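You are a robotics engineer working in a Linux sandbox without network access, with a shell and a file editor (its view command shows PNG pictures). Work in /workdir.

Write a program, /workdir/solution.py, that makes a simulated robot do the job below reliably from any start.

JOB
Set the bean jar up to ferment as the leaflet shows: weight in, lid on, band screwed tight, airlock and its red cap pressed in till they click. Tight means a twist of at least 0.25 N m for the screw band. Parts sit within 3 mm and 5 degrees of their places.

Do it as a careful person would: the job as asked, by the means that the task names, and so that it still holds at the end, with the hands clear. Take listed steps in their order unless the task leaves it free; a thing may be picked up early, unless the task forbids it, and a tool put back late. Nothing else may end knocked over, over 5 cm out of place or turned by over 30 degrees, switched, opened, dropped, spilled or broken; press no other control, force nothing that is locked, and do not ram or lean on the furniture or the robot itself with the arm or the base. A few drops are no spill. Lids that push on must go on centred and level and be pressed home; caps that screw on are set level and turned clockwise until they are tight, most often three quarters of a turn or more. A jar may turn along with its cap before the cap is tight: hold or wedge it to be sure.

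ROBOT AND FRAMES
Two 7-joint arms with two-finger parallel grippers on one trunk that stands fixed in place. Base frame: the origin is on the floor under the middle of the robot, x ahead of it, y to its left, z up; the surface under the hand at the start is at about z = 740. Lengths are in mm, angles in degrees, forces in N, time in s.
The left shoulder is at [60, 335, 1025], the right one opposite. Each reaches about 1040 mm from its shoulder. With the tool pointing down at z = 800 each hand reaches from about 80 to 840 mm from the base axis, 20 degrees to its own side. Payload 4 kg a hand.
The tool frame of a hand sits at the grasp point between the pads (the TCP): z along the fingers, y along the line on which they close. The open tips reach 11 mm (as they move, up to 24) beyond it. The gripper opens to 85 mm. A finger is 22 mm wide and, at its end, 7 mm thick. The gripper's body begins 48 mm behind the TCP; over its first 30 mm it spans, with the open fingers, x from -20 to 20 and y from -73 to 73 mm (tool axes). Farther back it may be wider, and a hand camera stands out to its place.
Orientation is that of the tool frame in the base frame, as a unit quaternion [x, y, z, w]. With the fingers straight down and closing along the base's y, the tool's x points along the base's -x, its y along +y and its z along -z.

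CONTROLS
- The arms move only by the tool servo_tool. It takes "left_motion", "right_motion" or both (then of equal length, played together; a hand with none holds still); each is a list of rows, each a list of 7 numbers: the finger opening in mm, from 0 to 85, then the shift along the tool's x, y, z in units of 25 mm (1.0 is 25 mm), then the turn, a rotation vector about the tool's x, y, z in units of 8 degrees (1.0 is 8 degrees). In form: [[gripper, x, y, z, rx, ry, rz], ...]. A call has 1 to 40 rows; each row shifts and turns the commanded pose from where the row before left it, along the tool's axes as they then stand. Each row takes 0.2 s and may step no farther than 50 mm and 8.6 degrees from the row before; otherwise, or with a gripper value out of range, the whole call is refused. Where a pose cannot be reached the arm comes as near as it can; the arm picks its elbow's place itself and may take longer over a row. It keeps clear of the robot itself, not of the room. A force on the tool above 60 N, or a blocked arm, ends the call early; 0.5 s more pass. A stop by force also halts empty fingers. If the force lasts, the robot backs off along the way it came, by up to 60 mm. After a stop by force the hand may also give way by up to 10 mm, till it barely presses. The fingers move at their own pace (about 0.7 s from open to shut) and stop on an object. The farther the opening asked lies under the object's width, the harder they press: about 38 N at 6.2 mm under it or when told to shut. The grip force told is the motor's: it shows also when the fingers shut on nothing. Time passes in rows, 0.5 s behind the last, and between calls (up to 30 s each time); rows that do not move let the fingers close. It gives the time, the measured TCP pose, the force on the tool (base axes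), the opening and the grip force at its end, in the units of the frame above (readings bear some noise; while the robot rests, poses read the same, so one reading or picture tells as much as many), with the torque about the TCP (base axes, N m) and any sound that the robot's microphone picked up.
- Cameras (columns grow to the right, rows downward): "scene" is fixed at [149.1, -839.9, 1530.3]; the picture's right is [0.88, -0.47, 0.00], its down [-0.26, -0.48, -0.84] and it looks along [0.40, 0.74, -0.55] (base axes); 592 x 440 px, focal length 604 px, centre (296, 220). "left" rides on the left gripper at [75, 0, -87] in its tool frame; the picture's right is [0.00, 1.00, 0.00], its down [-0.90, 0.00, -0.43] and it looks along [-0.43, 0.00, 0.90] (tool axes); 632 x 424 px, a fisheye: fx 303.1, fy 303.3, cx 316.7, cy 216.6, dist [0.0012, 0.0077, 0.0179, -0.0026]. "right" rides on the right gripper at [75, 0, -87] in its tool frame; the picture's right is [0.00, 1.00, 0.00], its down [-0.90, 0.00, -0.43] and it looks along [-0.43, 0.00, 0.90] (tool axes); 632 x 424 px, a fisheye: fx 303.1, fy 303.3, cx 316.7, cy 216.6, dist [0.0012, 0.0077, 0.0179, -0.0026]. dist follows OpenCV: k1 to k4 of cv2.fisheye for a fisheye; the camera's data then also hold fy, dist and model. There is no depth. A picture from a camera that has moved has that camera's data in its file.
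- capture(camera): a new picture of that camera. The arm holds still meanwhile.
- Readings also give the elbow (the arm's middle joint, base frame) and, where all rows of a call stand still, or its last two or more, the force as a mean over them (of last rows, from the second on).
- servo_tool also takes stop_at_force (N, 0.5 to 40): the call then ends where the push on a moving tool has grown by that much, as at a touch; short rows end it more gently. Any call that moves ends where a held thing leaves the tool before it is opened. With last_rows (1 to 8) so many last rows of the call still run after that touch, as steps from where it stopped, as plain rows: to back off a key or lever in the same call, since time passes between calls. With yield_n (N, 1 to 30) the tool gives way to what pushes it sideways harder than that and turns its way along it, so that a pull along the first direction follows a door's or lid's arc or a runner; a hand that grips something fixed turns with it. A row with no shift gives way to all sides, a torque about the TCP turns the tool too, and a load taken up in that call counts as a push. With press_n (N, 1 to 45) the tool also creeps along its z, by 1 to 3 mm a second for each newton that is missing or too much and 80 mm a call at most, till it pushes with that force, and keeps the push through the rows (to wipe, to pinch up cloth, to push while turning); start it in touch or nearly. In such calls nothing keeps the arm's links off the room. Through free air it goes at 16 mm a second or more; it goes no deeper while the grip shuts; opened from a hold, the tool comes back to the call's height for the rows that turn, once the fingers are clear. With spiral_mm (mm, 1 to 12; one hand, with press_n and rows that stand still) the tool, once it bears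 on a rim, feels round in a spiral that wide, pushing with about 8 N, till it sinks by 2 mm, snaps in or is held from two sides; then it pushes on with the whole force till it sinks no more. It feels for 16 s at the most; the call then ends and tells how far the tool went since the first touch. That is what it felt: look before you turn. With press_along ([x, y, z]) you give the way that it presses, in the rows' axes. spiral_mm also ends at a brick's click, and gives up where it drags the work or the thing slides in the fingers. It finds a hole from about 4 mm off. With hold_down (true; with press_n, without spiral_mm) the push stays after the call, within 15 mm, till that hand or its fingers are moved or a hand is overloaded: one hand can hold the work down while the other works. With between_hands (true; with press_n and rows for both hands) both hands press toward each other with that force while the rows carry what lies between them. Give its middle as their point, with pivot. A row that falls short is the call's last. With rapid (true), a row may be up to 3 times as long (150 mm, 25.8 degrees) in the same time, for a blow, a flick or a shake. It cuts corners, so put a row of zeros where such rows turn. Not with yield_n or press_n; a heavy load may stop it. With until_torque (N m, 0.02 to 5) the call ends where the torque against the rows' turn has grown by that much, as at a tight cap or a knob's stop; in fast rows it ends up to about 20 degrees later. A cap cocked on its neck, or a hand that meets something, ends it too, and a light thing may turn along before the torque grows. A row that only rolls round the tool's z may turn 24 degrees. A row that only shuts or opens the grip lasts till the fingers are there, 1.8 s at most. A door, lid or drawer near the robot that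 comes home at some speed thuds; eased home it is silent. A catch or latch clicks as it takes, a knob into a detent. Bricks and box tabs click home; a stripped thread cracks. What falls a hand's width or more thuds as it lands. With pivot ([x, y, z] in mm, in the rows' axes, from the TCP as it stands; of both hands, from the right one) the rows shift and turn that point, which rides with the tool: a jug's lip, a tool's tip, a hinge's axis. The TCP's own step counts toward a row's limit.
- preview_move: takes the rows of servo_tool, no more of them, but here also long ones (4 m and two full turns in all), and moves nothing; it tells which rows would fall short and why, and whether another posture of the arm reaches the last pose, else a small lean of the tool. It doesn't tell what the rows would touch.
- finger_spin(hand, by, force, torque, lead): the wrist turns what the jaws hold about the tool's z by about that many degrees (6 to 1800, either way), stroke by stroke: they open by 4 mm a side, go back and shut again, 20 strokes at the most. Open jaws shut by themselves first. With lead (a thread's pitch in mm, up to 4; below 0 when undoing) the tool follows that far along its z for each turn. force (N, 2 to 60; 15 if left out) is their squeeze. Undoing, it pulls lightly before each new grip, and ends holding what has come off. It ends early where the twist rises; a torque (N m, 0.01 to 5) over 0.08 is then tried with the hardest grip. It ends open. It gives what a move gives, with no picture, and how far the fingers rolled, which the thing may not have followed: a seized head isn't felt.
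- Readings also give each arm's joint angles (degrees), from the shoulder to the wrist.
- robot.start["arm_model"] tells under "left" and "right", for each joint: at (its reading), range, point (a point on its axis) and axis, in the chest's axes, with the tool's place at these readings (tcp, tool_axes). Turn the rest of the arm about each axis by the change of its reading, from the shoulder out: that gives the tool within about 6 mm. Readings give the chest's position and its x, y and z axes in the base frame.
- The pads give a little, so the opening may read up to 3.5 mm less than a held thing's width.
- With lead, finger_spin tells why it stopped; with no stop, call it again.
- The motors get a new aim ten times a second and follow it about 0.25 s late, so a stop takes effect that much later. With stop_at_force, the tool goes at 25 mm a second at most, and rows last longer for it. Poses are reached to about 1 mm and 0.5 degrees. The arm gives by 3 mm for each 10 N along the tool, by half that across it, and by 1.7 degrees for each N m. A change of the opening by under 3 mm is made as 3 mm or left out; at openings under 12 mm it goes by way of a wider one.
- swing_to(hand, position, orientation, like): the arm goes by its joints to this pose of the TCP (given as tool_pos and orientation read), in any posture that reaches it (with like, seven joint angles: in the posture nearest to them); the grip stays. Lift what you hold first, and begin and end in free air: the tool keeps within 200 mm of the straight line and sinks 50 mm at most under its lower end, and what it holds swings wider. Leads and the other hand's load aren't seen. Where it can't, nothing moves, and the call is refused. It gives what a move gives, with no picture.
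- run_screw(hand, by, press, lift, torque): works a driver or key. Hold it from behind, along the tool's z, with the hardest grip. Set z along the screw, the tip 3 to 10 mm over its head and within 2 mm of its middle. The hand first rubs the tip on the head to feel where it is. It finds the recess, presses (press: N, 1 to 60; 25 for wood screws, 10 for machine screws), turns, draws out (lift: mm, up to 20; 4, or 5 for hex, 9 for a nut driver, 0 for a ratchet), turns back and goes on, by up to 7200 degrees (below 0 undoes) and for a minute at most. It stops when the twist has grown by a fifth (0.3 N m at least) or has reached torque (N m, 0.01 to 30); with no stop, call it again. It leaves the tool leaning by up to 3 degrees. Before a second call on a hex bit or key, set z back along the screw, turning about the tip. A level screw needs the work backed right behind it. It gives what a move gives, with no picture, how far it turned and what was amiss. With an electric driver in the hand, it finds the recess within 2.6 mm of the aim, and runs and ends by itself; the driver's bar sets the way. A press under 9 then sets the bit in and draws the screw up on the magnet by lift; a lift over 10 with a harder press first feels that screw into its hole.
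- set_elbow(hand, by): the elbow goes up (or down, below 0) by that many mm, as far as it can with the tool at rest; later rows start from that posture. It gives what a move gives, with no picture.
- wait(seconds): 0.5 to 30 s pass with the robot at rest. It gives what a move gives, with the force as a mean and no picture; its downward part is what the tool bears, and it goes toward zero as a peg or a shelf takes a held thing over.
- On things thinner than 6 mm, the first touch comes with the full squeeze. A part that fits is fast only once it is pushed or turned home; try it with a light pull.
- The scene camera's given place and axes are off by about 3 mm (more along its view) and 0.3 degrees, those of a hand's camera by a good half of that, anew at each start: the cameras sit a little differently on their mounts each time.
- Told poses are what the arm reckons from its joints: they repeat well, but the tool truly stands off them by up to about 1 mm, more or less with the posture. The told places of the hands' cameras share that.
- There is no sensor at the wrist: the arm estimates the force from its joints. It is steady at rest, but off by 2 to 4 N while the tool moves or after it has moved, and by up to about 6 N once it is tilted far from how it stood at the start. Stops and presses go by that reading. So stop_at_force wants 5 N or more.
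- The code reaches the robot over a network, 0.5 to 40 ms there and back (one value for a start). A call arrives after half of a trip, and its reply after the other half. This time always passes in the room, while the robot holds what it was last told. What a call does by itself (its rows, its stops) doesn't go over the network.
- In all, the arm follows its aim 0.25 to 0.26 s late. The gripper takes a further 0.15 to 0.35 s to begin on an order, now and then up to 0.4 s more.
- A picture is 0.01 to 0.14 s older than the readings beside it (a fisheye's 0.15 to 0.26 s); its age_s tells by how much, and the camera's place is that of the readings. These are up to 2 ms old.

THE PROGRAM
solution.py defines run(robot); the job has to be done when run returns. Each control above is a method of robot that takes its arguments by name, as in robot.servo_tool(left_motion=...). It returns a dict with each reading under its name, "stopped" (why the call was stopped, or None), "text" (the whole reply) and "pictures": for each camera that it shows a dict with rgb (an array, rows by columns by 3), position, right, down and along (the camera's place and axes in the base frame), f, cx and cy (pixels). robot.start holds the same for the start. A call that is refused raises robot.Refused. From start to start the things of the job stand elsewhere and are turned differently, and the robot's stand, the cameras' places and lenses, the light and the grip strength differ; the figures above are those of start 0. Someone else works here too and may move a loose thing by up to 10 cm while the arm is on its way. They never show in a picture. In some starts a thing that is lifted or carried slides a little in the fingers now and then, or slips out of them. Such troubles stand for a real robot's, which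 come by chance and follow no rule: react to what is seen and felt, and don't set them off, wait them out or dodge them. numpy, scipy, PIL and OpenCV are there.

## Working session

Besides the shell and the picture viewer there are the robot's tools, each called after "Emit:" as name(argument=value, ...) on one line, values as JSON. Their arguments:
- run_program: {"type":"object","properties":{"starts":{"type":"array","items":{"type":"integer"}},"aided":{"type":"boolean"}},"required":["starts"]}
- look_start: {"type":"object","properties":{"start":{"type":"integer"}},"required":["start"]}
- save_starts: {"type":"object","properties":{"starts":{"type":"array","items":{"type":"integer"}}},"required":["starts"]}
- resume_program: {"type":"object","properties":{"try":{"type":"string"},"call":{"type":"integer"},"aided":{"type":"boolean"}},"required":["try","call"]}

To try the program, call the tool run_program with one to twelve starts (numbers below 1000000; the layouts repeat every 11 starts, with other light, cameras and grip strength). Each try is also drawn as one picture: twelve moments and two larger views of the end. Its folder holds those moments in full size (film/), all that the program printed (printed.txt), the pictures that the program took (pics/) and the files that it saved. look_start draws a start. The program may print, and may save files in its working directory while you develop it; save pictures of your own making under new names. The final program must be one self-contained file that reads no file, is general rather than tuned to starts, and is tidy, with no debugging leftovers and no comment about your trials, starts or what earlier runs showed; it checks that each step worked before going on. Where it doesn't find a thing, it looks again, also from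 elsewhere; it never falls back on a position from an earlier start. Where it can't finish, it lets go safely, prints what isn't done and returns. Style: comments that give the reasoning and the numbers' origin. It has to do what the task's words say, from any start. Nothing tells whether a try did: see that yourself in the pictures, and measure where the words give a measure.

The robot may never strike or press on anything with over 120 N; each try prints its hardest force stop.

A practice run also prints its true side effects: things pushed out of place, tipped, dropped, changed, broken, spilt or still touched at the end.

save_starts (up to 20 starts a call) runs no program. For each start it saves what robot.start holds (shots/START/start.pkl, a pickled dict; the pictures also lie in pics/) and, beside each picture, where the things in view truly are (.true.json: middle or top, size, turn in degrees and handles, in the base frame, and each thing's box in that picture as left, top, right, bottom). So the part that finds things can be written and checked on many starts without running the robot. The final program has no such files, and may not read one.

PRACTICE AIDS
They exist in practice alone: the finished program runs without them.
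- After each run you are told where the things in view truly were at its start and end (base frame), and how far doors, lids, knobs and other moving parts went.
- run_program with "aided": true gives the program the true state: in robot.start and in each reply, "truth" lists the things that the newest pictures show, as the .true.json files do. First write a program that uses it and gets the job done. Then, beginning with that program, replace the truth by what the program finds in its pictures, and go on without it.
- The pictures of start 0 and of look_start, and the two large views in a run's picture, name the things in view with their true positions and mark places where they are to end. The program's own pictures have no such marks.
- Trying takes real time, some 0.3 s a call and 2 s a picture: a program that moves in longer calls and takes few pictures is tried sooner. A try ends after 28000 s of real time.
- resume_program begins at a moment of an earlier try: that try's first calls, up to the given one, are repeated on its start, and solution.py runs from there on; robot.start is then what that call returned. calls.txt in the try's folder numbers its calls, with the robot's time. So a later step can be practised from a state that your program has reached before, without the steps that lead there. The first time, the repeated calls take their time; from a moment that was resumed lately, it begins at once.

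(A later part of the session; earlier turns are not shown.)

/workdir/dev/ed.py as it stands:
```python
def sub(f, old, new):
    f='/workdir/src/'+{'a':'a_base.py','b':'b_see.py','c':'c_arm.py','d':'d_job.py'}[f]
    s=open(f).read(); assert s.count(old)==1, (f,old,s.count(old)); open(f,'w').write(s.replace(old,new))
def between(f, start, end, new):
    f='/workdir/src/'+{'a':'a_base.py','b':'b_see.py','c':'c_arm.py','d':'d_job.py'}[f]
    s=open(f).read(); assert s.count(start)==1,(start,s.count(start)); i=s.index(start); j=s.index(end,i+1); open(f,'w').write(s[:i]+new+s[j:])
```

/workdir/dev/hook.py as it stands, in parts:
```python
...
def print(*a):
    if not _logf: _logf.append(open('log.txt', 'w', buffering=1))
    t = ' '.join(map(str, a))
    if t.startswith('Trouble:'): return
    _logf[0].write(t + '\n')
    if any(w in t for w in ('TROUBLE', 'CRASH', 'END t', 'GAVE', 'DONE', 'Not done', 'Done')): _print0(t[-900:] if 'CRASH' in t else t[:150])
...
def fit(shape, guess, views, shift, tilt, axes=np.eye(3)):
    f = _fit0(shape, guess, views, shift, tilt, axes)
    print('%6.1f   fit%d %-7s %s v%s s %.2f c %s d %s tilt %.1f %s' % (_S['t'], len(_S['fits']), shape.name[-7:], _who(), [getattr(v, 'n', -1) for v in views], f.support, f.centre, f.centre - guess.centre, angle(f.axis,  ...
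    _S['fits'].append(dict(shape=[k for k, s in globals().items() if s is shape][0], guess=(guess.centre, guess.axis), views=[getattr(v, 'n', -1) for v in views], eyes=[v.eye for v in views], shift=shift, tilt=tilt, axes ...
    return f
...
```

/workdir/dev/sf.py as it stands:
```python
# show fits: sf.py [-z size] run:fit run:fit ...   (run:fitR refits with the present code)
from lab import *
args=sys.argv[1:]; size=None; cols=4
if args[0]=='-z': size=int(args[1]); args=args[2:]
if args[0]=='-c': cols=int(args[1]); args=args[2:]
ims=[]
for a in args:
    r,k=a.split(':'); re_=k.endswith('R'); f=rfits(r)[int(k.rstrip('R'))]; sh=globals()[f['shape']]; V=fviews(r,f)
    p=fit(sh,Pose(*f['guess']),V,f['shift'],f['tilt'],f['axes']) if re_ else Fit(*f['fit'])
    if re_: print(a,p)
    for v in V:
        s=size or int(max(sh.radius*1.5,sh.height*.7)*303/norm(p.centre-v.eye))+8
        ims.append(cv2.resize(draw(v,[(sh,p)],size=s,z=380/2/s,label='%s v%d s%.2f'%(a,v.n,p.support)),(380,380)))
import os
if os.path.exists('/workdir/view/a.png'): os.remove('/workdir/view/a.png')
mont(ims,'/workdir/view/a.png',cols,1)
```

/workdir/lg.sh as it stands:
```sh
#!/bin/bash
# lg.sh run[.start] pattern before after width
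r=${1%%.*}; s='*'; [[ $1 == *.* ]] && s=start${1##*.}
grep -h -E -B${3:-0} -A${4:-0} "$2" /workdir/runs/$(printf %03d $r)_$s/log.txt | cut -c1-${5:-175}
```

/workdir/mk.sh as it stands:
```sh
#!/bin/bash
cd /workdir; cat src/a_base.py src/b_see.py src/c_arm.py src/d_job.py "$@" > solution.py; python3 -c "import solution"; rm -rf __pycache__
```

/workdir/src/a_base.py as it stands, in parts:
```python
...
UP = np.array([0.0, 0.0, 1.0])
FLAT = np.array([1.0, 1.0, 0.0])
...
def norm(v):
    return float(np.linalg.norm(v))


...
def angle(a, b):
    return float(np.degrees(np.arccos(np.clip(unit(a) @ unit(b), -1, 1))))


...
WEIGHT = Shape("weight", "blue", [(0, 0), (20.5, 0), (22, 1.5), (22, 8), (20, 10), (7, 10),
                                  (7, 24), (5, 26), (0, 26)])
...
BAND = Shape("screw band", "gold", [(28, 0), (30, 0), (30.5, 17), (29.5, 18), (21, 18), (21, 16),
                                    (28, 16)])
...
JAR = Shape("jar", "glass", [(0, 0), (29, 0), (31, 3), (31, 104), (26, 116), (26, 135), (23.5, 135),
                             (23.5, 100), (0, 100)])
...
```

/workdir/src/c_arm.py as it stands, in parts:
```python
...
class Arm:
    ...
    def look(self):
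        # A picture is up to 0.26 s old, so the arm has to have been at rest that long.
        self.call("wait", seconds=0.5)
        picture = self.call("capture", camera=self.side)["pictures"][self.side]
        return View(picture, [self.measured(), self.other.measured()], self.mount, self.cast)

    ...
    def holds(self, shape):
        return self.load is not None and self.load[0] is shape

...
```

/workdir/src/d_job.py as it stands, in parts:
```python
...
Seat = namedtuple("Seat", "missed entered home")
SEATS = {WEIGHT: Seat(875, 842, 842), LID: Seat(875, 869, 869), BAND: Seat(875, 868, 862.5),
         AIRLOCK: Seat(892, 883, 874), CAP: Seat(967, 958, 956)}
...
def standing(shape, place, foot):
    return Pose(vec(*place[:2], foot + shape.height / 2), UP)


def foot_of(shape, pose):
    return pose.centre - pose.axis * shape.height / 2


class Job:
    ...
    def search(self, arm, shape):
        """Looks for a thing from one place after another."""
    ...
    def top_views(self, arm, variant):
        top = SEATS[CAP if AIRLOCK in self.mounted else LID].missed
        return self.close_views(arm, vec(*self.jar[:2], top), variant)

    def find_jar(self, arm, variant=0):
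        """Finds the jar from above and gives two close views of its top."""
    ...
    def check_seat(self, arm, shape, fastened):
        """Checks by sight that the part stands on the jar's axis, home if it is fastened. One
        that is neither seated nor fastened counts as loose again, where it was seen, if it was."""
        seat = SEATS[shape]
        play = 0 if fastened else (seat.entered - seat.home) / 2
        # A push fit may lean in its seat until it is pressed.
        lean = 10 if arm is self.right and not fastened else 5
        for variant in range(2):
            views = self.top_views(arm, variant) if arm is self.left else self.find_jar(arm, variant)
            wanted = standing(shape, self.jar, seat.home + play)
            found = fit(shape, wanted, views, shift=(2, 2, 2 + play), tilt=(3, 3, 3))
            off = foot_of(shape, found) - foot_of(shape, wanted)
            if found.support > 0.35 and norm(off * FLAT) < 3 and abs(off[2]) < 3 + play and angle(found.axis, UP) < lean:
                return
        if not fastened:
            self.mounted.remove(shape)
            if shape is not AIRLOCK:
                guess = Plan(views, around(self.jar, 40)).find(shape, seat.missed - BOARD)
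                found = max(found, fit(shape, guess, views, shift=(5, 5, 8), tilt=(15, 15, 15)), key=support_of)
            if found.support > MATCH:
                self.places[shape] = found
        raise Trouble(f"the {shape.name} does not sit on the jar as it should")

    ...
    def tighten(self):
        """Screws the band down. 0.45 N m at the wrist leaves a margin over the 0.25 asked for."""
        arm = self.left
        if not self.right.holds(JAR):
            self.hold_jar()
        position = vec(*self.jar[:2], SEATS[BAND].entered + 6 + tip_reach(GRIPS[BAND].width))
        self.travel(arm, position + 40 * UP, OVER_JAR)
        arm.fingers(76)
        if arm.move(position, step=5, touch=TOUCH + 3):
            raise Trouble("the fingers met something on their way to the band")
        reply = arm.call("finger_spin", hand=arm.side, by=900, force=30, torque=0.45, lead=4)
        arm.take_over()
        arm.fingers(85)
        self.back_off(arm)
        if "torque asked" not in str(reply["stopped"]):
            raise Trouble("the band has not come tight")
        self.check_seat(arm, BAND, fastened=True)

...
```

Emit:
run_program(starts=[5,7], aided=true)

```text
start 5: the program ran to its end; ended at 555 s after 386 calls; force stops 0; side effects: none; picture: runs/026_start5/film.png
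truly, at the start (base frame, mm): bean jar middle [710.0, -114.0, 807.0], turned -80.0 degrees; pickle weight middle [864.0, 28.0, 759.0], turned -165.0 degrees; vented lid middle [710.0, 179.0, 759.0], turned 178.0 degrees; screw band middle [682.0, 24.0, 757.0], turned -164.0 degrees; airlock middle [711.0, -376.0, 764.0], turned 42.0 degrees; airlock cap middle [781.0, -325.0, 755.0], turned 180.0 degrees; pale green peg board middle [742.0, -282.0, 754.0], turned -89.0 degrees
truly, at the end (base frame, mm): bean jar middle [710.0, -113.0, 807.0], turned -80.0 degrees; pickle weight middle [711.0, -112.0, 855.0], turned 92.0 degrees; vented lid middle [711.0, -113.0, 880.0], turned -180.0 degrees; screw band middle [710.0, -113.0, 871.0], turned 21.0 degrees; airlock middle [711.0, -113.0, 920.0], turned -110.0 degrees; airlock cap middle [711.0, -113.0, 964.0], turned 180.0 degrees; pale green peg board middle [742.0, -282.0, 754.0], turned -89.0 degrees; pale green board middle [746.0, 110.0, 744.0], turned -90.0 degrees
 154.1 #109 TROUBLE grasp<pick_up: the lid is no longer where it was
Done: the jar is set up to ferment.
END t 555 calls 386 pics 74

start 7: the program ran to its end; ended at 526 s after 352 calls; force stops 0; side effects: none; picture: runs/026_start7/film.png
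truly, at the start (base frame, mm): bean jar middle [711.0, 39.0, 807.0], turned -110.0 degrees; pickle weight middle [845.0, 106.0, 758.0], turned -99.0 degrees; vented lid middle [707.0, 261.0, 759.0], turned 72.0 degrees; screw band middle [655.0, 170.0, 757.0], turned -171.0 degrees; airlock middle [706.0, -254.0, 764.0], turned 56.0 degrees; airlock cap middle [625.0, -151.0, 753.0], turned -80.0 degrees; pale green board middle [727.0, 203.0, 744.0], turned -86.0 degrees
truly, at the end (base frame, mm): bean jar middle [710.0, 40.0, 807.0], turned -109.0 degrees; pickle weight middle [710.0, 40.0, 855.0], turned -149.0 degrees; vented lid middle [710.0, 39.0, 880.0], turned 60.0 degrees; screw band middle [710.0, 40.0, 871.0], turned 4.0 degrees; airlock middle [710.0, 39.0, 920.0], turned -110.0 degrees; airlock cap middle [710.0, 39.0, 964.0], turned -79.0 degrees; pale green board middle [727.0, 203.0, 744.0], turned -86.0 degrees; pale green peg board middle [746.0, -190.0, 754.0], turned -90.0 degrees
Done: the jar is set up to ferment.
END t 526 calls 352 pics 66
```

```bash
cd /workdir && ./lg.sh 26.5 TROUBLE 6 8 170; echo; ./lg.sh 26 "check_seat|sight_jar<find_jar|take_jar" 0 0 150 | grep -v " find " | cut -c10-
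```

```text
 137.8   fit15 weight  check_seat<stack v[19, 20] s 0.59 c [480.3 -38.4 855.2] d [0.9 0.3 0.2] tilt 1.5 err [1.3 0.6 0.2]
 144.2   find lid     locate<grasp s 1.11 c [710.0 180.0 759.5] err [0.0 1.0 0.5]
 144.2   fit16 lid     locate<grasp v[21, 22] s 0.90 c [711.5 179.5 760.7] d [1.5 -0.5 1.2] tilt 0.1 err [1.5 0.5 1.7]
 144.2   grasp lid pos [711.5 179.5 783.1] cam az -10 lean 0 askew 0 open 38 (0.1 s)
 150.3   fit17 lid     grasp<pick_up v[23] s 0.93 c [711.0 179.5 760.1] d [-0.5 -0.0 0.6] tilt 0.2 err [1.0 0.5 1.1]
 154.1   fit18 lid     grasp<pick_up v[24] s 0.01 c [711.4 179.4 759.5] d [-0.1 -0.1 0.0] tilt 0.0 err [6.4 63.4 0.5]
 154.1 #109 TROUBLE grasp<pick_up: the lid is no longer where it was
 161.6   find lid     locate<grasp s 1.09 c [704.0 114.5 759.5] err [-1.0 -1.5 0.5]
 167.4   find lid     locate<grasp s 1.19 c [706.5 117.0 759.5] err [1.5 1.0 0.5]
 167.4   find ew band locate<grasp s 1.05 c [681.5 24.5 757.0] err [-0.5 0.5 0.0]
 167.4   find peg     locate<grasp s 0.72 c [669.0 29.5 758.0] 
 167.4   fit19 lid     locate<grasp v[27, 28] s 0.96 c [707.0 117.2 760.7] d [0.5 0.2 1.2] tilt 0.2 err [2.0 1.2 1.7]
 167.4   grasp lid pos [707.0 117.2 783.1] cam az -20 lean 0 askew 0 open 38 (0.1 s)
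 173.4   fit20 lid     grasp<pick_up v[29] s 0.94 c [706.5 117.1 760.1] d [-0.5 -0.1 0.6] tilt 0.1 err [1.5 1.1 1.1]
 177.2   fit21 lid     grasp<pick_up v[30] s 0.99 c [706.3 117.0 760.0] d [-0.7 -0.2 0.5] tilt 0.3 err [1.3 1.0 1.0]

fit0 jar     sight_jar<find_jar v[2, 3] s 0.71 c [710.8 -113.6 807.4] d [0.8 -1.1 -0.1] tilt 0.1 err [0.8 0.4 0.4]
fit1 jar     sight_jar<take_jar v[4] s 0.70 c [709.8 -113.2 807.6] d [-1.1 0.4 0.1] tilt 0.1 err [-0.2 0.8 0.6]
fit2 jar     sight_jar<take_jar v[5] s 0.69 c [709.7 -113.4 807.8] d [-0.1 -0.3 0.3] tilt 0.0 err [-0.3 0.6 0.8]
fit3 jar     sight_jar<take_jar v[6] s 0.88 c [479.1 -38.3 807.4] d [-0.5 0.6 -0.1] tilt 0.1 err [0.1 1.7 0.4]
fit4 jar     sight_jar<take_jar v[7] s 0.76 c [479.2 -38.1 807.5] d [0.0 0.2 0.0] tilt 0.1 err [0.2 1.9 0.5]

fit15 weight  check_seat<stack v[19, 20] s 0.59 c [480.3 -38.4 855.2] d [0.9 0.3 0.2] tilt 1.5 err [1.3 0.6 0.2]

fit25 lid     check_seat<stack v[33, 34] s 0.93 c [479.1 -39.3 881.9] d [-0.1 -0.5 1.4] tilt 0.4 err [1.1 -0.3 0.9]

fit32 ew band check_seat<stack v[41, 42] s 0.83 c [479.3 -39.3 879.5] d [0.4 -0.3 5.2] tilt 2.1 err [1.3 -0.3 1.5]

fit33 ew band check_seat<tighten v[43, 44] s 0.62 c [479.0 -39.8 873.3] d [0.1 -0.7 1.8] tilt 1.7 err [1.0 0.2 1.3]

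fit40 ew band sight_jar<find_jar v[51, 52] s 0.60 c [479.1 -38.4 871.8] d [-2.0 -1.8 0.3] tilt 0.0 err [1.1 1.6 0.8]
fit41 airlock check_seat<stack v[51, 52] s 0.61 c [478.2 -39.8 923.3] d [-0.9 -1.4 -1.7] tilt 0.8 err [-0.8 0.2 -0.7] tt 1

fit42 ew band sight_jar<find_jar v[53, 54] s 0.64 c [479.2 -38.4 871.7] d [0.1 -0.0 0.2] tilt 0.0 err [1.2 1.6 0.7]
fit43 airlock check_seat<click_in v[53, 54] s 0.52 c [478.7 -39.8 919.7] d [-0.5 -1.4 -0.8] tilt 1.9 err [-0.3 0.2 -1.3] tt 1

fit56 ew band sight_jar<find_jar v[64, 65] s 0.64 c [479.4 -38.2 871.6] d [-0.9 0.2 0.1] tilt 0.0 err [1.4 1.8 0.6]
fit57 red cap check_seat<stack v[64, 65] s 1.00 c [479.7 -39.4 964.4] d [0.3 -1.2 -0.1] tilt 0.2 err [0.7 0.6 -0.6]

fit58 ew band sight_jar<find_jar v[66, 67] s 0.63 c [479.3 -38.2 871.5] d [-0.1 -0.1 0.0] tilt 0.0 err [1.3 1.8 0.5]
fit59 red cap check_seat<click_in v[66, 67] s 0.97 c [479.4 -38.7 963.1] d [0.1 -0.5 -0.4] tilt 0.4 err [0.4 0.3 -0.9]

fit60 ew band sight_jar<find_jar v[68, 69] s 0.61 c [479.4 -38.2 871.5] d [0.1 -0.0 -0.0] tilt 0.0 err [1.4 1.8 0.5]
fit61 ew band sight_jar<take_jar v[70] s 0.75 c [477.6 -39.5 871.8] d [-1.8 -1.3 0.3] tilt 0.1 err [-0.4 0.5 0.8]
fit62 ew band sight_jar<take_jar v[71] s 0.71 c [477.6 -40.0 871.9] d [0.1 -0.4 0.4] tilt 0.1 err [-0.4 0.0 0.9]

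fit63 ew band sight_jar<find_jar v[72, 73] s 0.56 c [710.9 -111.4 871.6] d [-1.1 -0.5 0.1] tilt 0.0 err [0.9 1.6 0.6]

fit0 jar     sight_jar<find_jar v[2, 3] s 0.79 c [711.6 39.4 807.6] d [1.6 1.9 0.1] tilt 0.0 err [0.6 0.4 0.6]
fit1 jar     sight_jar<take_jar v[4] s 0.79 c [711.2 39.3 807.5] d [-0.5 -0.1 0.0] tilt 0.1 err [0.2 0.3 0.5]
fit2 jar     sight_jar<take_jar v[5] s 0.72 c [710.9 38.7 807.6] d [-0.3 -0.6 0.1] tilt 0.1 err [-0.1 -0.3 0.6]
fit3 jar     sight_jar<take_jar v[6] s 0.74 c [480.6 -41.1 807.8] d [0.7 0.5 0.3] tilt 0.1 err [0.6 -0.1 0.8]
fit4 jar     sight_jar<take_jar v[7] s 0.76 c [480.7 -40.9 807.7] d [0.1 0.2 0.2] tilt 0.1 err [0.7 0.1 0.7]

fit15 weight  check_seat<stack v[19, 20] s 0.51 c [480.0 -40.2 856.3] d [0.4 0.2 1.3] tilt 1.7 err [0.0 0.8 1.3]

fit22 lid     check_seat<stack v[27, 28] s 0.90 c [480.2 -41.5 882.1] d [1.3 -1.0 1.6] tilt 0.8 err [0.2 0.5 2.1]

fit29 ew band check_seat<stack v[35, 36] s 0.85 c [479.9 -41.3 879.4] d [-0.2 0.1 5.2] tilt 2.3 err [-0.1 -0.3 1.4]

fit30 ew band check_seat<tighten v[37, 38] s 0.75 c [479.7 -41.8 873.5] d [-0.3 -0.3 2.0] tilt 3.1 err [-0.3 0.2 1.5]

fit37 ew band sight_jar<find_jar v[45, 46] s 0.63 c [480.6 -41.6 871.7] d [0.8 -1.4 0.2] tilt 0.0 err [0.6 0.4 0.7]
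fit38 airlock check_seat<stack v[45, 46] s 0.64 c [479.9 -42.5 923.7] d [-0.7 -0.9 -1.3] tilt 1.0 err [-0.1 -0.5 -0.3] tt 1

fit39 ew band sight_jar<find_jar v[47, 48] s 0.65 c [481.0 -41.5 871.8] d [0.4 0.1 0.3] tilt 0.0 err [1.0 0.5 0.8]
fit40 airlock check_seat<click_in v[47, 48] s 0.67 c [480.3 -42.7 920.1] d [-0.6 -1.2 -0.4] tilt 0.7 err [0.3 0.3 0.1]

fit49 ew band sight_jar<find_jar v[56, 57] s 0.64 c [481.0 -41.7 871.8] d [-0.2 0.7 0.3] tilt 0.0 err [1.0 0.3 0.8]
fit50 red cap check_seat<stack v[56, 57] s 0.93 c [481.8 -42.1 965.3] d [0.7 -0.5 0.8] tilt 0.5 err [0.8 -0.1 0.3] tt 1

fit51 ew band sight_jar<find_jar v[58, 59] s 0.64 c [481.0 -41.5 871.7] d [-0.0 0.2 0.2] tilt 0.0 err [1.0 0.5 0.7]
fit52 red cap check_seat<click_in v[58, 59] s 0.95 c [480.8 -41.9 963.3] d [-0.2 -0.4 -0.2] tilt 0.3 err [0.8 0.1 -0.7]

fit53 ew band sight_jar<find_jar v[60, 61] s 0.64 c [481.2 -41.6 871.8] d [0.2 -0.1 0.3] tilt 0.0 err [1.2 0.4 0.8]
fit54 ew band sight_jar<take_jar v[62] s 0.78 c [480.0 -43.2 871.9] d [-1.2 -1.6 0.4] tilt 0.1 err [0.0 -1.2 0.9]
fit55 ew band sight_jar<take_jar v[63] s 0.79 c [479.8 -43.5 872.1] d [-0.3 -0.2 0.6] tilt 0.1 err [-0.2 -1.5 1.1]

fit56 ew band sight_jar<find_jar v[64, 65] s 0.54 c [710.8 40.6 871.5] d [1.0 -0.5 0.0] tilt 0.0 err [0.8 0.6 0.5]
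```

```bash
cd /workdir/dev && python3 - <<'E'
from ed import *
sub('d','BAND: Seat(875, 868, 862.5)','BAND: Seat(875, 869, 862.5)')
sub('d','SEATS[BAND].entered + 6 + tip_reach','SEATS[BAND].entered + 5 + tip_reach')
between('d','        # A push fit may lean in its seat','        if not fastened:\n            self.mounted.remove','''        # The limits are 3 mm and 5 degrees, plus what a fit errs by. A push fit may lean until it is pressed.
        lean = 12 if arm is self.right and not fastened else 7
        for variant in range(2):
            views = self.top_views(arm, variant) if arm is self.left else self.find_jar(arm, variant)
            # The hand that holds the jar sees the height best, except inside the glass.
            beside = [self.right.look()] if self.right.holds(JAR) and shape is not WEIGHT else []
            wanted = standing(shape, self.jar, seat.home + play)
            found = fit(shape, wanted, views + beside, shift=(2, 2, 2 + play), tilt=(3, 3, 3))
            off = foot_of(shape, found) - foot_of(shape, wanted)
            if found.support > 0.3 and norm(off * FLAT) < 4 and abs(off[2]) < 3.5 + play and angle(found.axis, UP) < lean:
                return
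''')
E
cd .. && ./mk.sh dev/hook.py
```

```text
(no output)
```

Emit:
run_program(starts=[6,8,10,11,12,13,14,15], aided=true)

```text
start 6: the program ran to its end; ended at 461 s after 309 calls; force stops 0; side effects: none; picture: runs/027_start6/film.png
truly, at the start (base frame, mm): bean jar middle [660.0, -59.0, 807.0], turned -81.0 degrees; pickle weight middle [616.0, 89.0, 761.0], turned -116.0 degrees; vented lid middle [758.0, 255.0, 759.0], turned 121.0 degrees; screw band middle [604.0, 188.0, 757.0], turned -15.0 degrees; airlock middle [646.0, -342.0, 764.0], turned 5.0 degrees; airlock cap middle [607.0, -228.0, 755.0], turned 135.0 degrees
truly, at the end (base frame, mm): bean jar middle [660.0, -56.0, 807.0], turned -81.0 degrees; pickle weight middle [661.0, -56.0, 855.0], turned -122.0 degrees; vented lid middle [660.0, -57.0, 880.0], turned 118.0 degrees; screw band middle [660.0, -56.0, 871.0], turned 162.0 degrees; airlock middle [660.0, -57.0, 920.0], turned -98.0 degrees; airlock cap middle [660.0, -57.0, 964.0], turned 147.0 degrees; pale green peg board middle [696.0, -240.0, 754.0], turned -90.0 degrees; pale green board middle [689.0, 171.0, 744.0], turned -93.0 degrees
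Done: the jar is set up to ferment.
END t 461 calls 309 pics 62

start 8: the program ran to its end; ended at 482 s after 323 calls; force stops 0; side effects: none; picture: runs/027_start8/film.png
truly, at the start (base frame, mm): bean jar middle [677.0, -80.0, 807.0], turned -83.0 degrees; pickle weight middle [707.0, 84.0, 761.0], turned 102.0 degrees; vented lid middle [785.0, 209.0, 759.0], turned 65.0 degrees; screw band middle [583.0, 75.0, 755.0], turned -46.0 degrees; airlock middle [651.0, -363.0, 764.0], turned -16.0 degrees; airlock cap middle [713.0, -303.0, 755.0], turned -138.0 degrees
truly, at the end (base frame, mm): bean jar middle [678.0, -79.0, 807.0], turned -83.0 degrees; pickle weight middle [680.0, -80.0, 855.0], turned 102.0 degrees; vented lid middle [679.0, -79.0, 880.0], turned 55.0 degrees; screw band middle [678.0, -79.0, 871.0], turned 109.0 degrees; airlock middle [679.0, -79.0, 921.0], turned -99.0 degrees; airlock cap middle [679.0, -79.0, 964.0], turned -138.0 degrees; pale green peg board middle [689.0, -265.0, 754.0], turned -96.0 degrees; pale green board middle [698.0, 146.0, 744.0], turned -91.0 degrees
Done: the jar is set up to ferment.
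END t 482 calls 323 pics 63

start 10: the program ran to its end; ended at 538 s after 375 calls; force stops 0; side effects: none; picture: runs/027_start10/film.png
truly, at the start (base frame, mm): bean jar middle [723.0, -169.0, 807.0], turned -66.0 degrees; pickle weight middle [623.0, 40.0, 758.0], turned 5.0 degrees; vented lid middle [740.0, 145.0, 759.0], turned -100.0 degrees; screw band middle [765.0, -12.0, 757.0], turned -171.0 degrees; airlock middle [716.0, -359.0, 764.0], turned 43.0 degrees; airlock cap middle [695.0, -267.0, 755.0], turned -155.0 degrees; pale green peg board middle [743.0, -339.0, 754.0], turned -89.0 degrees; pale green board middle [744.0, 58.0, 744.0], turned -77.0 degrees
truly, at the end (base frame, mm): bean jar middle [724.0, -168.0, 807.0], turned -65.0 degrees; pickle weight middle [723.0, -167.0, 855.0], turned -25.0 degrees; vented lid middle [724.0, -168.0, 880.0], turned -77.0 degrees; screw band middle [724.0, -168.0, 871.0], turned -15.0 degrees; airlock middle [724.0, -168.0, 920.0], turned -101.0 degrees; airlock cap middle [724.0, -168.0, 964.0], turned -166.0 degrees; pale green peg board middle [743.0, -339.0, 754.0], turned -89.0 degrees
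 128.3 #90 TROUBLE travel<put_on: the lid slipped out of the fingers
 193.7 #147 TROUBLE grasp<pick_up: the screw band is no longer where it was
Done: the jar is set up to ferment.
END t 538 calls 375 pics 76

start 11: the program ran to its end; ended at 494 s after 335 calls; force stops 0; side effects: none; picture: runs/027_start11/film.png
truly, at the start (base frame, mm): bean jar middle [660.0, -24.0, 807.0], turned -70.0 degrees; pickle weight middle [619.0, 216.0, 761.0], turned -174.0 degrees; vented lid middle [674.0, 282.0, 759.0], turned 83.0 degrees; screw band middle [584.0, 119.0, 755.0], turned -170.0 degrees; airlock middle [653.0, -143.0, 764.0], turned -107.0 degrees; airlock cap middle [732.0, -229.0, 755.0], turned -171.0 degrees; pale green board middle [698.0, 182.0, 744.0], turned -99.0 degrees; pale green peg board middle [685.0, -196.0, 754.0], turned -95.0 degrees
truly, at the end (base frame, mm): bean jar middle [658.0, -22.0, 807.0], turned -67.0 degrees; pickle weight middle [659.0, -22.0, 855.0], turned 177.0 degrees; vented lid middle [658.0, -22.0, 880.0], turned 64.0 degrees; screw band middle [658.0, -22.0, 871.0], turned -34.0 degrees; airlock middle [658.0, -22.0, 920.0], turned -108.0 degrees; airlock cap middle [658.0, -22.0, 964.0], turned 161.0 degrees; pale green peg board middle [685.0, -196.0, 754.0], turned -95.0 degrees; pale green board middle [698.0, 182.0, 744.0], turned -99.0 degrees
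Done: the jar is set up to ferment.
END t 494 calls 335 pics 65

start 12: the program ran to its end; ended at 446 s after 298 calls; force stops 0; side effects: none; picture: runs/027_start12/film.png
truly, at the start (base frame, mm): bean jar middle [657.0, -65.0, 807.0], turned -110.0 degrees; pickle weight middle [725.0, 83.0, 761.0], turned -40.0 degrees; vented lid middle [785.0, 192.0, 759.0], turned 16.0 degrees; screw band middle [577.0, 122.0, 757.0], turned 121.0 degrees; airlock middle [648.0, -342.0, 764.0], turned 165.0 degrees; airlock cap middle [740.0, -255.0, 755.0], turned 86.0 degrees; pale green board middle [689.0, 114.0, 744.0], turned -93.0 degrees; pale green peg board middle [655.0, -258.0, 754.0], turned -102.0 degrees
truly, at the end (base frame, mm): bean jar middle [657.0, -64.0, 807.0], turned -110.0 degrees; pickle weight middle [658.0, -64.0, 855.0], turned -40.0 degrees; vented lid middle [657.0, -63.0, 880.0], turned -8.0 degrees; screw band middle [657.0, -64.0, 871.0], turned -84.0 degrees; airlock middle [658.0, -64.0, 921.0], turned -99.0 degrees; airlock cap middle [659.0, -64.0, 964.0], turned 77.0 degrees; pale green peg board middle [655.0, -258.0, 754.0], turned -102.0 degrees; pale green board middle [689.0, 114.0, 744.0], turned -93.0 degrees
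Done: the jar is set up to ferment.
END t 446 calls 298 pics 61

start 13: the program ran to its end; ended at 472 s after 315 calls; force stops 0; side effects: none; picture: runs/027_start13/film.png
truly, at the start (base frame, mm): bean jar middle [729.0, -91.0, 807.0], turned -74.0 degrees; pickle weight middle [770.0, 90.0, 761.0], turned -16.0 degrees; vented lid middle [627.0, 19.0, 756.0], turned -161.0 degrees; screw band middle [669.0, 142.0, 757.0], turned 18.0 degrees; airlock middle [743.0, -195.0, 764.0], turned -109.0 degrees; airlock cap middle [708.0, -350.0, 755.0], turned 172.0 degrees; pale green peg board middle [730.0, -272.0, 754.0], turned -94.0 degrees
truly, at the end (base frame, mm): bean jar middle [729.0, -89.0, 807.0], turned -67.0 degrees; pickle weight middle [729.0, -90.0, 855.0], turned -10.0 degrees; vented lid middle [728.0, -89.0, 880.0], turned 150.0 degrees; screw band middle [729.0, -89.0, 871.0], turned -161.0 degrees; airlock middle [729.0, -89.0, 920.0], turned -105.0 degrees; airlock cap middle [729.0, -89.0, 964.0], turned 175.0 degrees; pale green peg board middle [730.0, -272.0, 754.0], turned -94.0 degrees; pale green board middle [746.0, 110.0, 744.0], turned -90.0 degrees
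Done: the jar is set up to ferment.
END t 472 calls 315 pics 64

start 14: the program ran to its end; ended at 539 s after 372 calls; force stops 0; side effects: none; picture: runs/027_start14/film.png
truly, at the start (base frame, mm): bean jar middle [675.0, -85.0, 807.0], turned -100.0 degrees; pickle weight middle [702.0, 56.0, 761.0], turned -118.0 degrees; vented lid middle [761.0, 174.0, 759.0], turned -16.0 degrees; screw band middle [581.0, 15.0, 755.0], turned -164.0 degrees; airlock middle [677.0, -331.0, 764.0], turned 150.0 degrees; airlock cap middle [600.0, -197.0, 755.0], turned 26.0 degrees; pale green peg board middle [647.0, -282.0, 754.0], turned -97.0 degrees; pale green board middle [697.0, 91.0, 744.0], turned -92.0 degrees
truly, at the end (base frame, mm): bean jar middle [675.0, -83.0, 807.0], turned -101.0 degrees; pickle weight middle [675.0, -83.0, 855.0], turned -119.0 degrees; vented lid middle [675.0, -83.0, 880.0], turned -23.0 degrees; screw band middle [675.0, -83.0, 871.0], turned -33.0 degrees; airlock middle [675.0, -83.0, 920.0], turned -165.0 degrees; airlock cap middle [675.0, -83.0, 964.0], turned 11.0 degrees; pale green peg board middle [647.0, -282.0, 754.0], turned -97.0 degrees; pale green board middle [697.0, 91.0, 744.0], turned -92.0 degrees
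 128.7 #86 TROUBLE grasp<pick_up: the lid is no longer where it was
 339.9 #220 TROUBLE travel<travel: the airlock slipped out of the fingers
Done: the jar is set up to ferment.
END t 539 calls 372 pics 79

start 15: the program ran to its end; ended at 557 s after 393 calls; force stops 1, the hardest at 60 N; side effects: none; picture: runs/027_start15/film.png
truly, at the start (base frame, mm): bean jar middle [661.0, -13.0, 807.0], turned -105.0 degrees; pickle weight middle [766.0, 251.0, 761.0], turned 171.0 degrees; vented lid middle [582.0, 176.0, 759.0], turned 99.0 degrees; screw band middle [727.0, 125.0, 757.0], turned 172.0 degrees; airlock middle [711.0, -279.0, 764.0], turned 137.0 degrees; airlock cap middle [794.0, -138.0, 752.0], turned -126.0 degrees; pale green board middle [680.0, 164.0, 744.0], turned -79.0 degrees; pale green peg board middle [676.0, -230.0, 754.0], turned -96.0 degrees
truly, at the end (base frame, mm): bean jar middle [661.0, -15.0, 807.0], turned -105.0 degrees; pickle weight middle [660.0, -16.0, 855.0], turned 166.0 degrees; vented lid middle [661.0, -15.0, 880.0], turned 99.0 degrees; screw band middle [661.0, -15.0, 871.0], turned -16.0 degrees; airlock middle [661.0, -14.0, 920.0], turned -105.0 degrees; airlock cap middle [661.0, -14.0, 964.0], turned -168.0 degrees; pale green peg board middle [676.0, -230.0, 754.0], turned -96.0 degrees; pale green board middle [680.0, 164.0, 744.0], turned -79.0 degrees
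 161.4 #118 TROUBLE grasp<pick_up: the screw band is no longer where it was
 391.1 #260 TROUBLE press<click_in: the right arm was stopped: stopped in row 1 (right hand): the force on the tool passed its limit at 60 N (the read
Done: the jar is set up to ferment.
END t 557 calls 393 pics 76
```

```bash
cd /workdir; ./lg.sh 27.15 "TROUBLE press" 34 24 190; ./lg.sh 27.10 "slipped" 4 3 170;  ./lg.sh 27.14 "slipped" 3 4 170
```

```text
 312.6   fit32 airlock lies_straight<pick_up v[46] s 0.71 c [711.2 -277.5 816.2] d [0.8 1.1 -1.8] tilt 90.9 err [1.2 0.5 -1.8]
 327.9   fit33 airlock lies_straight<put_on v[47] s 0.79 c [483.8 -39.9 962.3] d [-0.2 -0.5 0.7] tilt 0.3 err [0.8 2.1 -0.7] tt 1
 327.9   fit34 grommet sight_jar<put_on v[47] s 0.87 c [481.8 -39.4 884.9] d [-0.3 -0.0 -0.1] tilt 0.0 err [-0.2 -0.4 4.9]
 333.0   DESCENT airlock foot [0.5 -0.1 900.2] -> [0.7 1.3 888.4]
 336.3   fit35 airlock lies_straight<put_on v[48] s 0.84 c [482.2 -40.4 961.5] d [-0.1 -0.3 -0.2] tilt 0.4 err [0.2 1.6 -0.5]
 336.3   fit36 grommet sight_jar<put_on v[48] s 0.85 c [481.8 -39.4 884.9] d [-0.0 -0.1 -0.1] tilt 0.0 err [-0.2 -0.4 4.9]
 340.4   DESCENT airlock foot [0.7 -0.5 899.6] -> [0.1 0.4 889.2]
 343.7   fit37 airlock lies_straight<put_on v[49] s 0.84 c [481.8 -38.7 961.6] d [0.0 0.3 0.2] tilt 0.2 err [0.8 2.3 -0.4]
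 343.7   fit38 grommet sight_jar<put_on v[49] s 0.72 c [481.8 -39.2 885.0] d [0.0 0.3 -0.0] tilt 0.0 err [-0.2 -0.2 5.0]
 348.2   DESCENT airlock foot [0.1 2.5 900.2] -> [0.6 1.9 885.3]
       press [477.5 -51.0 940.8] [-2.2 -0.7 2.4]
       press [477.4 -51.1 940.6] [-2.3 -1.9 6.2]
       press [477.1 -50.9 939.9] [-2.1 -0.7 8.8]
       press [477.3 -51.1 935.9] [-0.6 -0.1 6.2]
       press [477.2 -51.0 935.0] [-1.2 -0.2 8.6]
       press [477.1 -51.1 934.6] [-1.1 0.0 10.6]
       press [477.0 -51.1 934.1] [-1.3 -1.1 14.2]
       press [476.9 -51.2 933.8] [-1.1 -1.1 15.9]
       press [476.7 -51.3 933.1] [-0.7 -2.2 18.8]
       press [476.7 -50.8 932.9] [-1.6 -3.2 21.5]
 375.0   find ew band match<find_jar s 0.75 c [481.8 -39.2 871.5] err [-0.2 -0.2 0.5]
 375.0   fit39 ew band sight_jar<find_jar v[50, 51] s 0.62 c [482.4 -39.3 871.7] d [0.6 -0.2 0.2] tilt 0.0 err [0.4 -0.3 0.7]
 375.0   fit40 airlock check_seat<stack v[50, 51] s 0.64 c [481.7 -39.4 923.9] d [-0.8 -0.1 -1.1] tilt 1.0 err [-0.3 -0.4 -1.1]
       press [482.2 -38.8 995.1] [-1.7 0.6 4.3]
       press [482.4 -38.5 995.0] [-1.8 0.5 7.4]
       press [482.3 -38.6 995.0] [-1.6 0.7 10.7]
       press [482.4 -38.6 995.0] [-1.8 0.4 13.8]
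       press [482.6 -38.5 994.9] [-1.9 0.1 16.9]
       press [483.0 -38.6 994.9] [-2.0 -0.3 20.2]
       press [483.5 -38.2 995.1] [-1.5 -0.2 23.1]
       press [483.1 -38.2 994.9] [-0.9 -0.5 26.0]
       press [483.4 -38.3 994.0] [-1.6 -0.9 29.0]
       press [483.5 -38.1 993.9] [-1.8 -1.4 31.7]
 391.1 #260 r servo_tool press<click_in pos [482.8 -38.2 991.1] F [-1.3 1.8 2.8] w 22.1 J [14, 35, -37, 76, 21, 76, -51] | stopped in row 1 (right hand): the force on the tool passed  | snap
 391.1 #260 TROUBLE press<click_in: the right arm was stopped: stopped in row 1 (right hand): the force on the tool passed its limit at 60 N (the readings are from after the stop); the comma
 400.9   find ew band match<find_jar s 0.74 c [482.4 -39.3 871.5] err [0.4 -0.3 0.5]
 400.9   fit41 ew band sight_jar<find_jar v[52, 53] s 0.63 c [482.7 -39.2 871.9] d [0.2 0.1 0.4] tilt 0.0 err [0.7 -0.2 0.9]
 400.9   fit42 airlock check_seat<stack v[52, 53] s 0.62 c [482.5 -38.8 920.3] d [-0.1 0.4 -0.2] tilt 1.5 err [0.5 -0.8 -0.7] tt 1
 406.9   find red cap locate<grasp s 1.05 c [797.5 -137.5 755.5] err [3.5 0.5 3.5] tt 15
 406.9   find peg     locate<grasp s 1.11 c [720.0 -205.0 758.0] 
 406.9   find peg     locate<grasp s 1.11 c [720.0 -205.0 758.0] 
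 406.9   fit43 red cap locate<grasp v[54, 55] s 0.90 c [793.4 -138.4 751.9] d [-4.1 -0.9 -3.6] tilt 9.6 err [-0.6 -0.4 -0.1] tt 15
 406.9   grasp red cap pos [791.5 -138.8 773.5] cam az 40 lean 9 askew 18 open 56 (0.1 s)
 411.9   fit44 red cap grasp<pick_up v[56] s 0.98 c [793.7 -138.0 751.8] d [0.3 0.4 -0.1] tilt 9.7 err [-0.3 -0.0 -0.2] tt 15
 415.9   fit45 red cap grasp<pick_up v[57] s 0.80 c [793.7 -138.1 752.1] d [0.3 0.3 0.1] tilt 10.0 err [-0.3 -0.1 0.1] tt 15
 419.9   fit46 red cap lies_straight<pick_up v[58] s 1.00 c [793.9 -139.0 805.9] d [-0.4 -0.6 -0.4] tilt 14.1 err [-0.1 0.0 -1.1] tt 15
 434.9   find red cap locate<grasp s 1.05 c [485.7 -260.1 755.5] err [4.7 -0.1 8.5]
 434.9   fit47 red cap locate<grasp v[59, 60] s 0.80 c [481.2 -260.4 747.3] d [-4.5 -0.2 -8.2] tilt 1.3 err [0.2 -0.4 0.3]
 434.9   grasp red cap pos [481.2 -260.4 766.3] cam az 10 lean 0 askew 0 open 56 (0.1 s)
 438.8   fit48 red cap grasp<pick_up v[61] s 0.97 c [481.3 -260.4 747.4] d [0.1 -0.0 -0.1] tilt 0.2 err [0.3 -0.4 0.4]
 442.7   fit49 red cap grasp<pick_up v[62] s 0.98 c [481.0 -260.3 747.6] d [-0.2 0.1 0.1] tilt 0.1 err [0.0 -0.3 0.6]
 446.7   fit50 red cap lies_straight<pick_up v[63] s 1.00 c [481.1 -260.7 801.4] d [-0.2 -0.1 -0.3] tilt 0.9 err [0.1 0.3 -0.6]
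 450.4   fit51 red cap lies_straight<put_on v[64] s 0.97 c [421.5 -40.4 998.4] d [-0.0 -0.1 0.4] tilt 0.3 err [0.5 -0.4 0.4] tt 1
 450.4   fit52 ew band sight_jar<put_on v[64] s 0.55 c [482.4 -39.9 871.5] d [-0.3 -0.7 -0.0] tilt 0.0 err [0.4 -0.9 0.5]
 455.5   DESCENT red cap foot [0.7 -0.1 975.3] -> [0.2 0.3 965.8]
 458.8   fit53 red cap lies_straight<put_on v[65] s 0.94 c [422.8 -40.9 997.1] d [0.1 -0.1 0.0] tilt 0.3 err [0.8 0.1 0.1] tt 1
 458.8   fit54 ew band sight_jar<put_on v[65] s 0.57 c [482.8 -39.9 871.5] d [0.4 -0.0 0.0] tilt 0.0 err [0.8 -0.9 0.5]
 464.3   DESCENT red cap foot [0.6 0.3 974.7] -> [0.1 0.7 957.2]
       press [483.2 -39.3 983.7] [-0.9 1.8 8.6]
 115.5   grasp lid pos [740.6 145.9 783.1] cam az -20 lean 0 askew 0 open 38 (0.1 s)
 120.9   fit13 lid     grasp<pick_up v[18] s 0.95 c [740.3 146.0 760.2] d [-0.3 0.2 0.7] tilt 0.6 err [0.3 1.0 1.2]
 124.8   fit14 lid     grasp<pick_up v[19] s 0.99 c [740.2 145.6 759.8] d [-0.3 -0.3 0.3] tilt 0.5 err [0.2 0.6 0.8]
 128.3   fit15 lid     lies_straight<pick_up v[20] s 0.93 c [740.9 146.2 815.0] d [0.3 0.1 0.5] tilt 0.4 err [-0.1 0.2 1.0]
 128.3 #90 TROUBLE travel<put_on: the lid slipped out of the fingers
 129.8 #91 FAILED CALL l servo_tool travel<put_on<stack pos [720.0 143.4 919.7] w 0.0 | stopped in row 4 (left hand): the held thing left the tool;  | None
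 135.8   find lid     locate<grasp s 1.15 c [761.2 148.0 759.5] err [0.2 3.0 0.5]
 142.7   find lid     locate<grasp s 1.11 c [761.2 145.5 759.5] err [0.2 0.5 0.5]
 331.7   fit33 airlock grasp<pick_up v[51] s 0.84 c [677.0 -330.4 763.9] d [0.2 -0.2 -0.1] tilt 89.9 err [0.0 0.6 -0.1]
 335.6   fit34 airlock grasp<pick_up v[52] s 0.80 c [676.6 -330.9 763.9] d [-0.2 -0.7 -0.1] tilt 89.5 err [-0.4 0.1 -0.1]
 339.9   fit35 airlock lies_straight<pick_up v[53] s 0.80 c [676.1 -330.7 817.8] d [-0.4 -0.2 -0.8] tilt 89.8 err [0.1 -0.7 -1.2]
 339.9 #220 TROUBLE travel<travel: the airlock slipped out of the fingers
 341.5 #221 FAILED CALL r servo_tool travel<travel<put_on pos [583.8 -340.7 903.5] w 15.9 | stopped in row 5 (right hand): the held thing left the tool; | None
 348.4   find peg     locate<grasp s 1.15 c [692.5 -255.7 758.0] 
 348.4   find airlock locate<grasp s 1.06 c [587.5 -335.7 764.0] err [2.5 1.3 0.0]
 348.4   find peg     locate<grasp s 1.15 c [692.5 -255.7 758.0] 
```

```bash
cd /workdir && cat > dev/st.py <<'E'
import sys,glob,re,collections,numpy as np
np.set_printoptions(precision=1,suppress=True,linewidth=200)
logs=[f for r in sys.argv[1:] for f in sorted(glob.glob('/workdir/runs/%03d_*/log.txt'%int(r)))]
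sup=collections.defaultdict(list); err=collections.defaultdict(list); des=collections.defaultdict(list); ds=collections.defaultdict(list); tl=collections.defaultdict(list)
for f in logs:
    cnt=collections.Counter()
    for l in open(f):
        m=re.search(r'fit\d+ (.{7}) (\S+) v\[.*?\] s (\S+) c \[.*?\] d \[(.*?)\] tilt (\S+) ?(?:err \[(.*?)\])?',l)
        if m:
            k=(m[1].strip(),m[2]); s=float(m[3]); sup[k].append(s)
            if s>.3:
                ds[k].append([float(x) for x in m[4].split()]); tl[k].append(float(m[5]))
                if m[6]: err[k].append([float(x) for x in m[6].split()])
        m=re.search(r'DESCENT (.*?) foot',l)
        if m: cnt[m[1]]+=1
    for k,v in cnt.items(): des[k].append(v)
for k in sorted(sup):
    s=np.sort(sup[k]); e=np.array(err[k]).reshape(-1,3)
    print('%-8s %-22s n%3d s low %s med %.2f'%(*k,len(s),' '.join('%.2f'%x for x in s[:3]),np.median(s)),'err',e.mean(0) if len(e) else '','sd',e.std(0) if len(e) else '', ('|d|max %s tilt %.1f'%(np.abs(ds[k]).max(0),max(tl[k]))) if 'check' in k[1] else '')
for k,v in des.items(): print(k,v)
E
python3 dev/st.py 26 27
```

```text
airlock  check_seat<click_in    n  4 s low 0.52 0.60 0.67 med 0.64 err [-0.1  0.2 -0.9] sd [0.2 0.  0.8] |d|max [0.7 1.4 1.4] tilt 1.9
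airlock  check_seat<stack       n 11 s low 0.54 0.61 0.61 med 0.64 err [-0.4 -0.1 -0.8] sd [0.4 0.4 0.4] |d|max [1.4 1.4 3.5] tilt 1.6
airlock  grasp<pick_up          n 22 s low 0.58 0.59 0.67 med 0.81 err [-0.1  0.  -0.4] sd [0.4 0.5 0.3] 
airlock  lies_straight<pick_up  n 11 s low 0.65 0.71 0.79 med 0.87 err [ 0.2 -0.2 -1.5] sd [0.6 0.5 0.7] 
airlock  lies_straight<put_on   n 17 s low 0.64 0.74 0.74 med 0.79 err [ 0.8  1.3 -0.7] sd [0.6 0.5 0.8] 
airlock  locate<grasp           n 11 s low 0.58 0.63 0.66 med 0.70 err [-0.2  0.3 -0.9] sd [0.6 0.7 0.8] 
ew band  check_seat<stack       n 11 s low 0.27 0.38 0.42 med 0.52 err [-0.3 -0.3  0.3] sd [0.6 0.4 0.8] |d|max [1.4 0.7 5.2] tilt 4.9
ew band  check_seat<tighten     n 10 s low 0.34 0.44 0.54 med 0.59 err [-0.2 -0.3  0.3] sd [0.6 0.5 0.9] |d|max [0.9 0.7 2. ] tilt 3.1
ew band  grasp<pick_up          n 23 s low 0.02 0.03 0.79 med 0.85 err [ 0.6 -0.3  1.5] sd [0.5 0.5 0.6] 
ew band  lies_straight<pick_up  n 10 s low 0.86 0.94 0.94 med 0.95 err [ 1.2 -0.3  2. ] sd [0.4 0.7 0.5] 
ew band  lies_straight<put_on   n 10 s low 0.88 0.91 0.95 med 0.97 err [ 0.9 -0.3  1.7] sd [0.5 0.5 0.4] 
ew band  locate<grasp           n 12 s low 0.70 0.74 0.79 med 0.82 err [ 0.5 -0.2  1.2] sd [0.6 0.5 0.7] 
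ew band  sight_jar<find_jar     n 52 s low 0.51 0.52 0.53 med 0.63 err [0.6 0.8 0.7] sd [0.5 0.7 0.1] 
ew band  sight_jar<put_on       n 22 s low 0.54 0.55 0.55 med 0.58 err [1.  0.4 0.5] sd [0.6 0.8 0. ] 
ew band  sight_jar<take_jar     n 20 s low 0.58 0.58 0.65 med 0.76 err [-0.  -0.9  0.8] sd [0.7 0.8 0.4] 
grommet  sight_jar<put_on       n 27 s low 0.63 0.65 0.66 med 0.79 err [ 0.1 -0.3  4.7] sd [0.7 0.7 0.4] 
jar      sight_jar<find_jar     n 10 s low 0.61 0.69 0.71 med 0.77 err [0.3 0.6 0.6] sd [0.4 0.6 0.1] 
jar      sight_jar<put_on       n 20 s low 0.46 0.56 0.56 med 0.70 err [-0.   0.3 -0.1] sd [0.8 0.8 0.4] 
jar      sight_jar<take_jar     n 40 s low 0.64 0.66 0.66 med 0.74 err [ 0.1 -0.   0.5] sd [0.7 0.8 0.2] 
lid      check_seat<stack       n 11 s low 0.25 0.41 0.47 med 0.77 err [ 0.3 -0.   0.2] sd [0.6 0.3 1.1] |d|max [1.3 1.  1.7] tilt 1.4
lid      grasp<pick_up          n 26 s low 0.00 0.01 0.91 med 0.95 err [0.1 0.2 1. ] sd [0.8 0.5 0.2] 
lid      lies_straight<pick_up  n 11 s low 0.63 0.67 0.71 med 0.78 err [-0.1  0.1  0.5] sd [0.5 0.6 0.5] 
lid      lies_straight<put_on   n 10 s low 0.78 0.81 0.81 med 0.88 err [ 0.4 -0.2  0.7] sd [0.6 0.4 0.6] 
lid      locate<grasp           n 13 s low 0.88 0.90 0.92 med 0.94 err [0.3 0.2 1.6] sd [0.9 0.6 0.5] 
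red cap  check_seat<click_in    n  7 s low 0.93 0.95 0.95 med 0.97 err [ 0.1  0.4 -0.4] sd [0.4 0.6 0.4] |d|max [0.5 0.5 0.7] tilt 0.8
red cap  check_seat<stack       n 10 s low 0.92 0.93 0.95 med 0.97 err [ 0.2  0.4 -0.1] sd [0.5 0.5 0.4] |d|max [2.4 1.2 0.9] tilt 0.8
red cap  grasp<pick_up          n 22 s low 0.80 0.86 0.93 med 0.97 err [0.4 0.1 0.4] sd [0.5 0.5 0.4] 
red cap  lies_straight<pick_up  n 11 s low 0.87 0.92 0.97 med 1.00 err [ 0.3  0.1 -0.1] sd [0.5 0.3 0.7] 
red cap  lies_straight<put_on   n 22 s low 0.92 0.94 0.97 med 1.00 err [0.4 0.2 0.5] sd [0.4 0.5 0.4] 
red cap  locate<grasp           n 11 s low 0.80 0.90 0.92 med 0.98 err [0.4 0.2 0.6] sd [0.6 0.5 0.7] 
weight   check_seat<stack       n 10 s low 0.49 0.51 0.52 med 0.53 err [0.2 0.2 0.7] sd [0.7 0.5 0.4] |d|max [1.  0.6 1.4] tilt 2.0
weight   grasp<pick_up          n 24 s low 0.61 0.61 0.65 med 0.78 err [0.3 0.2 0.6] sd [0.7 0.6 0.6] 
weight   lies_straight<pick_up  n 12 s low 0.55 0.94 0.95 med 0.97 err [-0.1 -0.   0.9] sd [0.7 0.5 0.6] 
weight   lies_straight<put_on   n 10 s low 1.00 1.00 1.00 med 1.00 err [0.  0.1 1. ] sd [0.4 0.3 0.6] 
weight   locate<grasp           n 12 s low 0.61 0.66 0.69 med 0.79 err [0.7 0.2 1.4] sd [0.6 0.5 0.6] 
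weight [1, 1, 1, 1, 1, 1, 1, 1, 1, 1]
lid [1, 1, 1, 1, 1, 1, 1, 1, 1, 1]
screw band [1, 1, 1, 1, 1, 1, 1, 1, 1, 1]
airlock [1, 1, 1, 2, 3, 1, 1, 3, 1, 3]
red cap [4, 2, 1, 4, 1, 1, 2, 2, 4, 1]
```

```bash
cd /workdir && grep -E "(lid    |ew band) check_seat" runs/027_*/log.txt | grep -E " s 0.[234]" | cut -c10-170
```

```text
start14/log.txt: 179.1   fit21 lid     check_seat<stack v[28, 29, 30] s 0.25 c [428.2 -58.9 882.0] d [0.2 -0.8 1.5] tilt 0.5 err [-0.8 0.1 1.0]
start14/log.txt: 186.9   fit22 lid     check_seat<stack v[31, 32, 33] s 0.41 c [428.3 -58.7 881.6] d [0.4 -0.5 1.1] tilt 1.4 err [-0.7 0.3 1.6]
start14/log.txt: 229.8   fit29 ew band check_seat<stack v[40, 41, 42] s 0.27 c [427.4 -58.9 878.9] d [-0.8 -0.3 4.1] tilt 3.0 err [-1.6 0.1 0.9]
start14/log.txt: 237.2   fit30 ew band check_seat<stack v[43, 44, 45] s 0.42 c [427.8 -58.9 877.7] d [-0.4 -0.2 3.0] tilt 2.4 err [-1.2 0.1 -0.3]
start14/log.txt: 300.5   fit31 ew band check_seat<tighten v[46, 47, 48] s 0.34 c [427.7 -59.1 872.8] d [-0.5 -0.4 1.3] tilt 3.0 err [-1.3 -0.1 0.8]
start6/log.txt: 189.2   fit25 ew band check_seat<stack v[31, 32, 33] s 0.49 c [478.8 -41.3 878.8] d [-0.9 0.7 4.0] tilt 3.0 err [-0.2 -0.3 0.8]
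start8/log.txt: 150.8   fit18 lid     check_seat<stack v[22, 23, 24] s 0.47 c [471.1 -49.9 879.5] d [0.7 0.3 -1.0] tilt 0.6 err [1.1 0.1 -0.5]
start8/log.txt: 192.7   fit25 ew band check_seat<stack v[31, 32, 33] s 0.38 c [469.2 -50.4 878.2] d [-1.4 0.1 3.4] tilt 4.9 err [-0.8 -0.4 0.2]
start8/log.txt: 255.7   fit26 ew band check_seat<tighten v[34, 35, 36] s 0.44 c [469.7 -50.8 871.7] d [-0.9 -0.3 0.2] tilt 2.6 err [-0.3 -0.8 -0.3]
```

```bash
cd /workdir/dev && python3 sf.py -c 3 27.14:21 27.14:29 27.8:25
```

```text
(no output)
```

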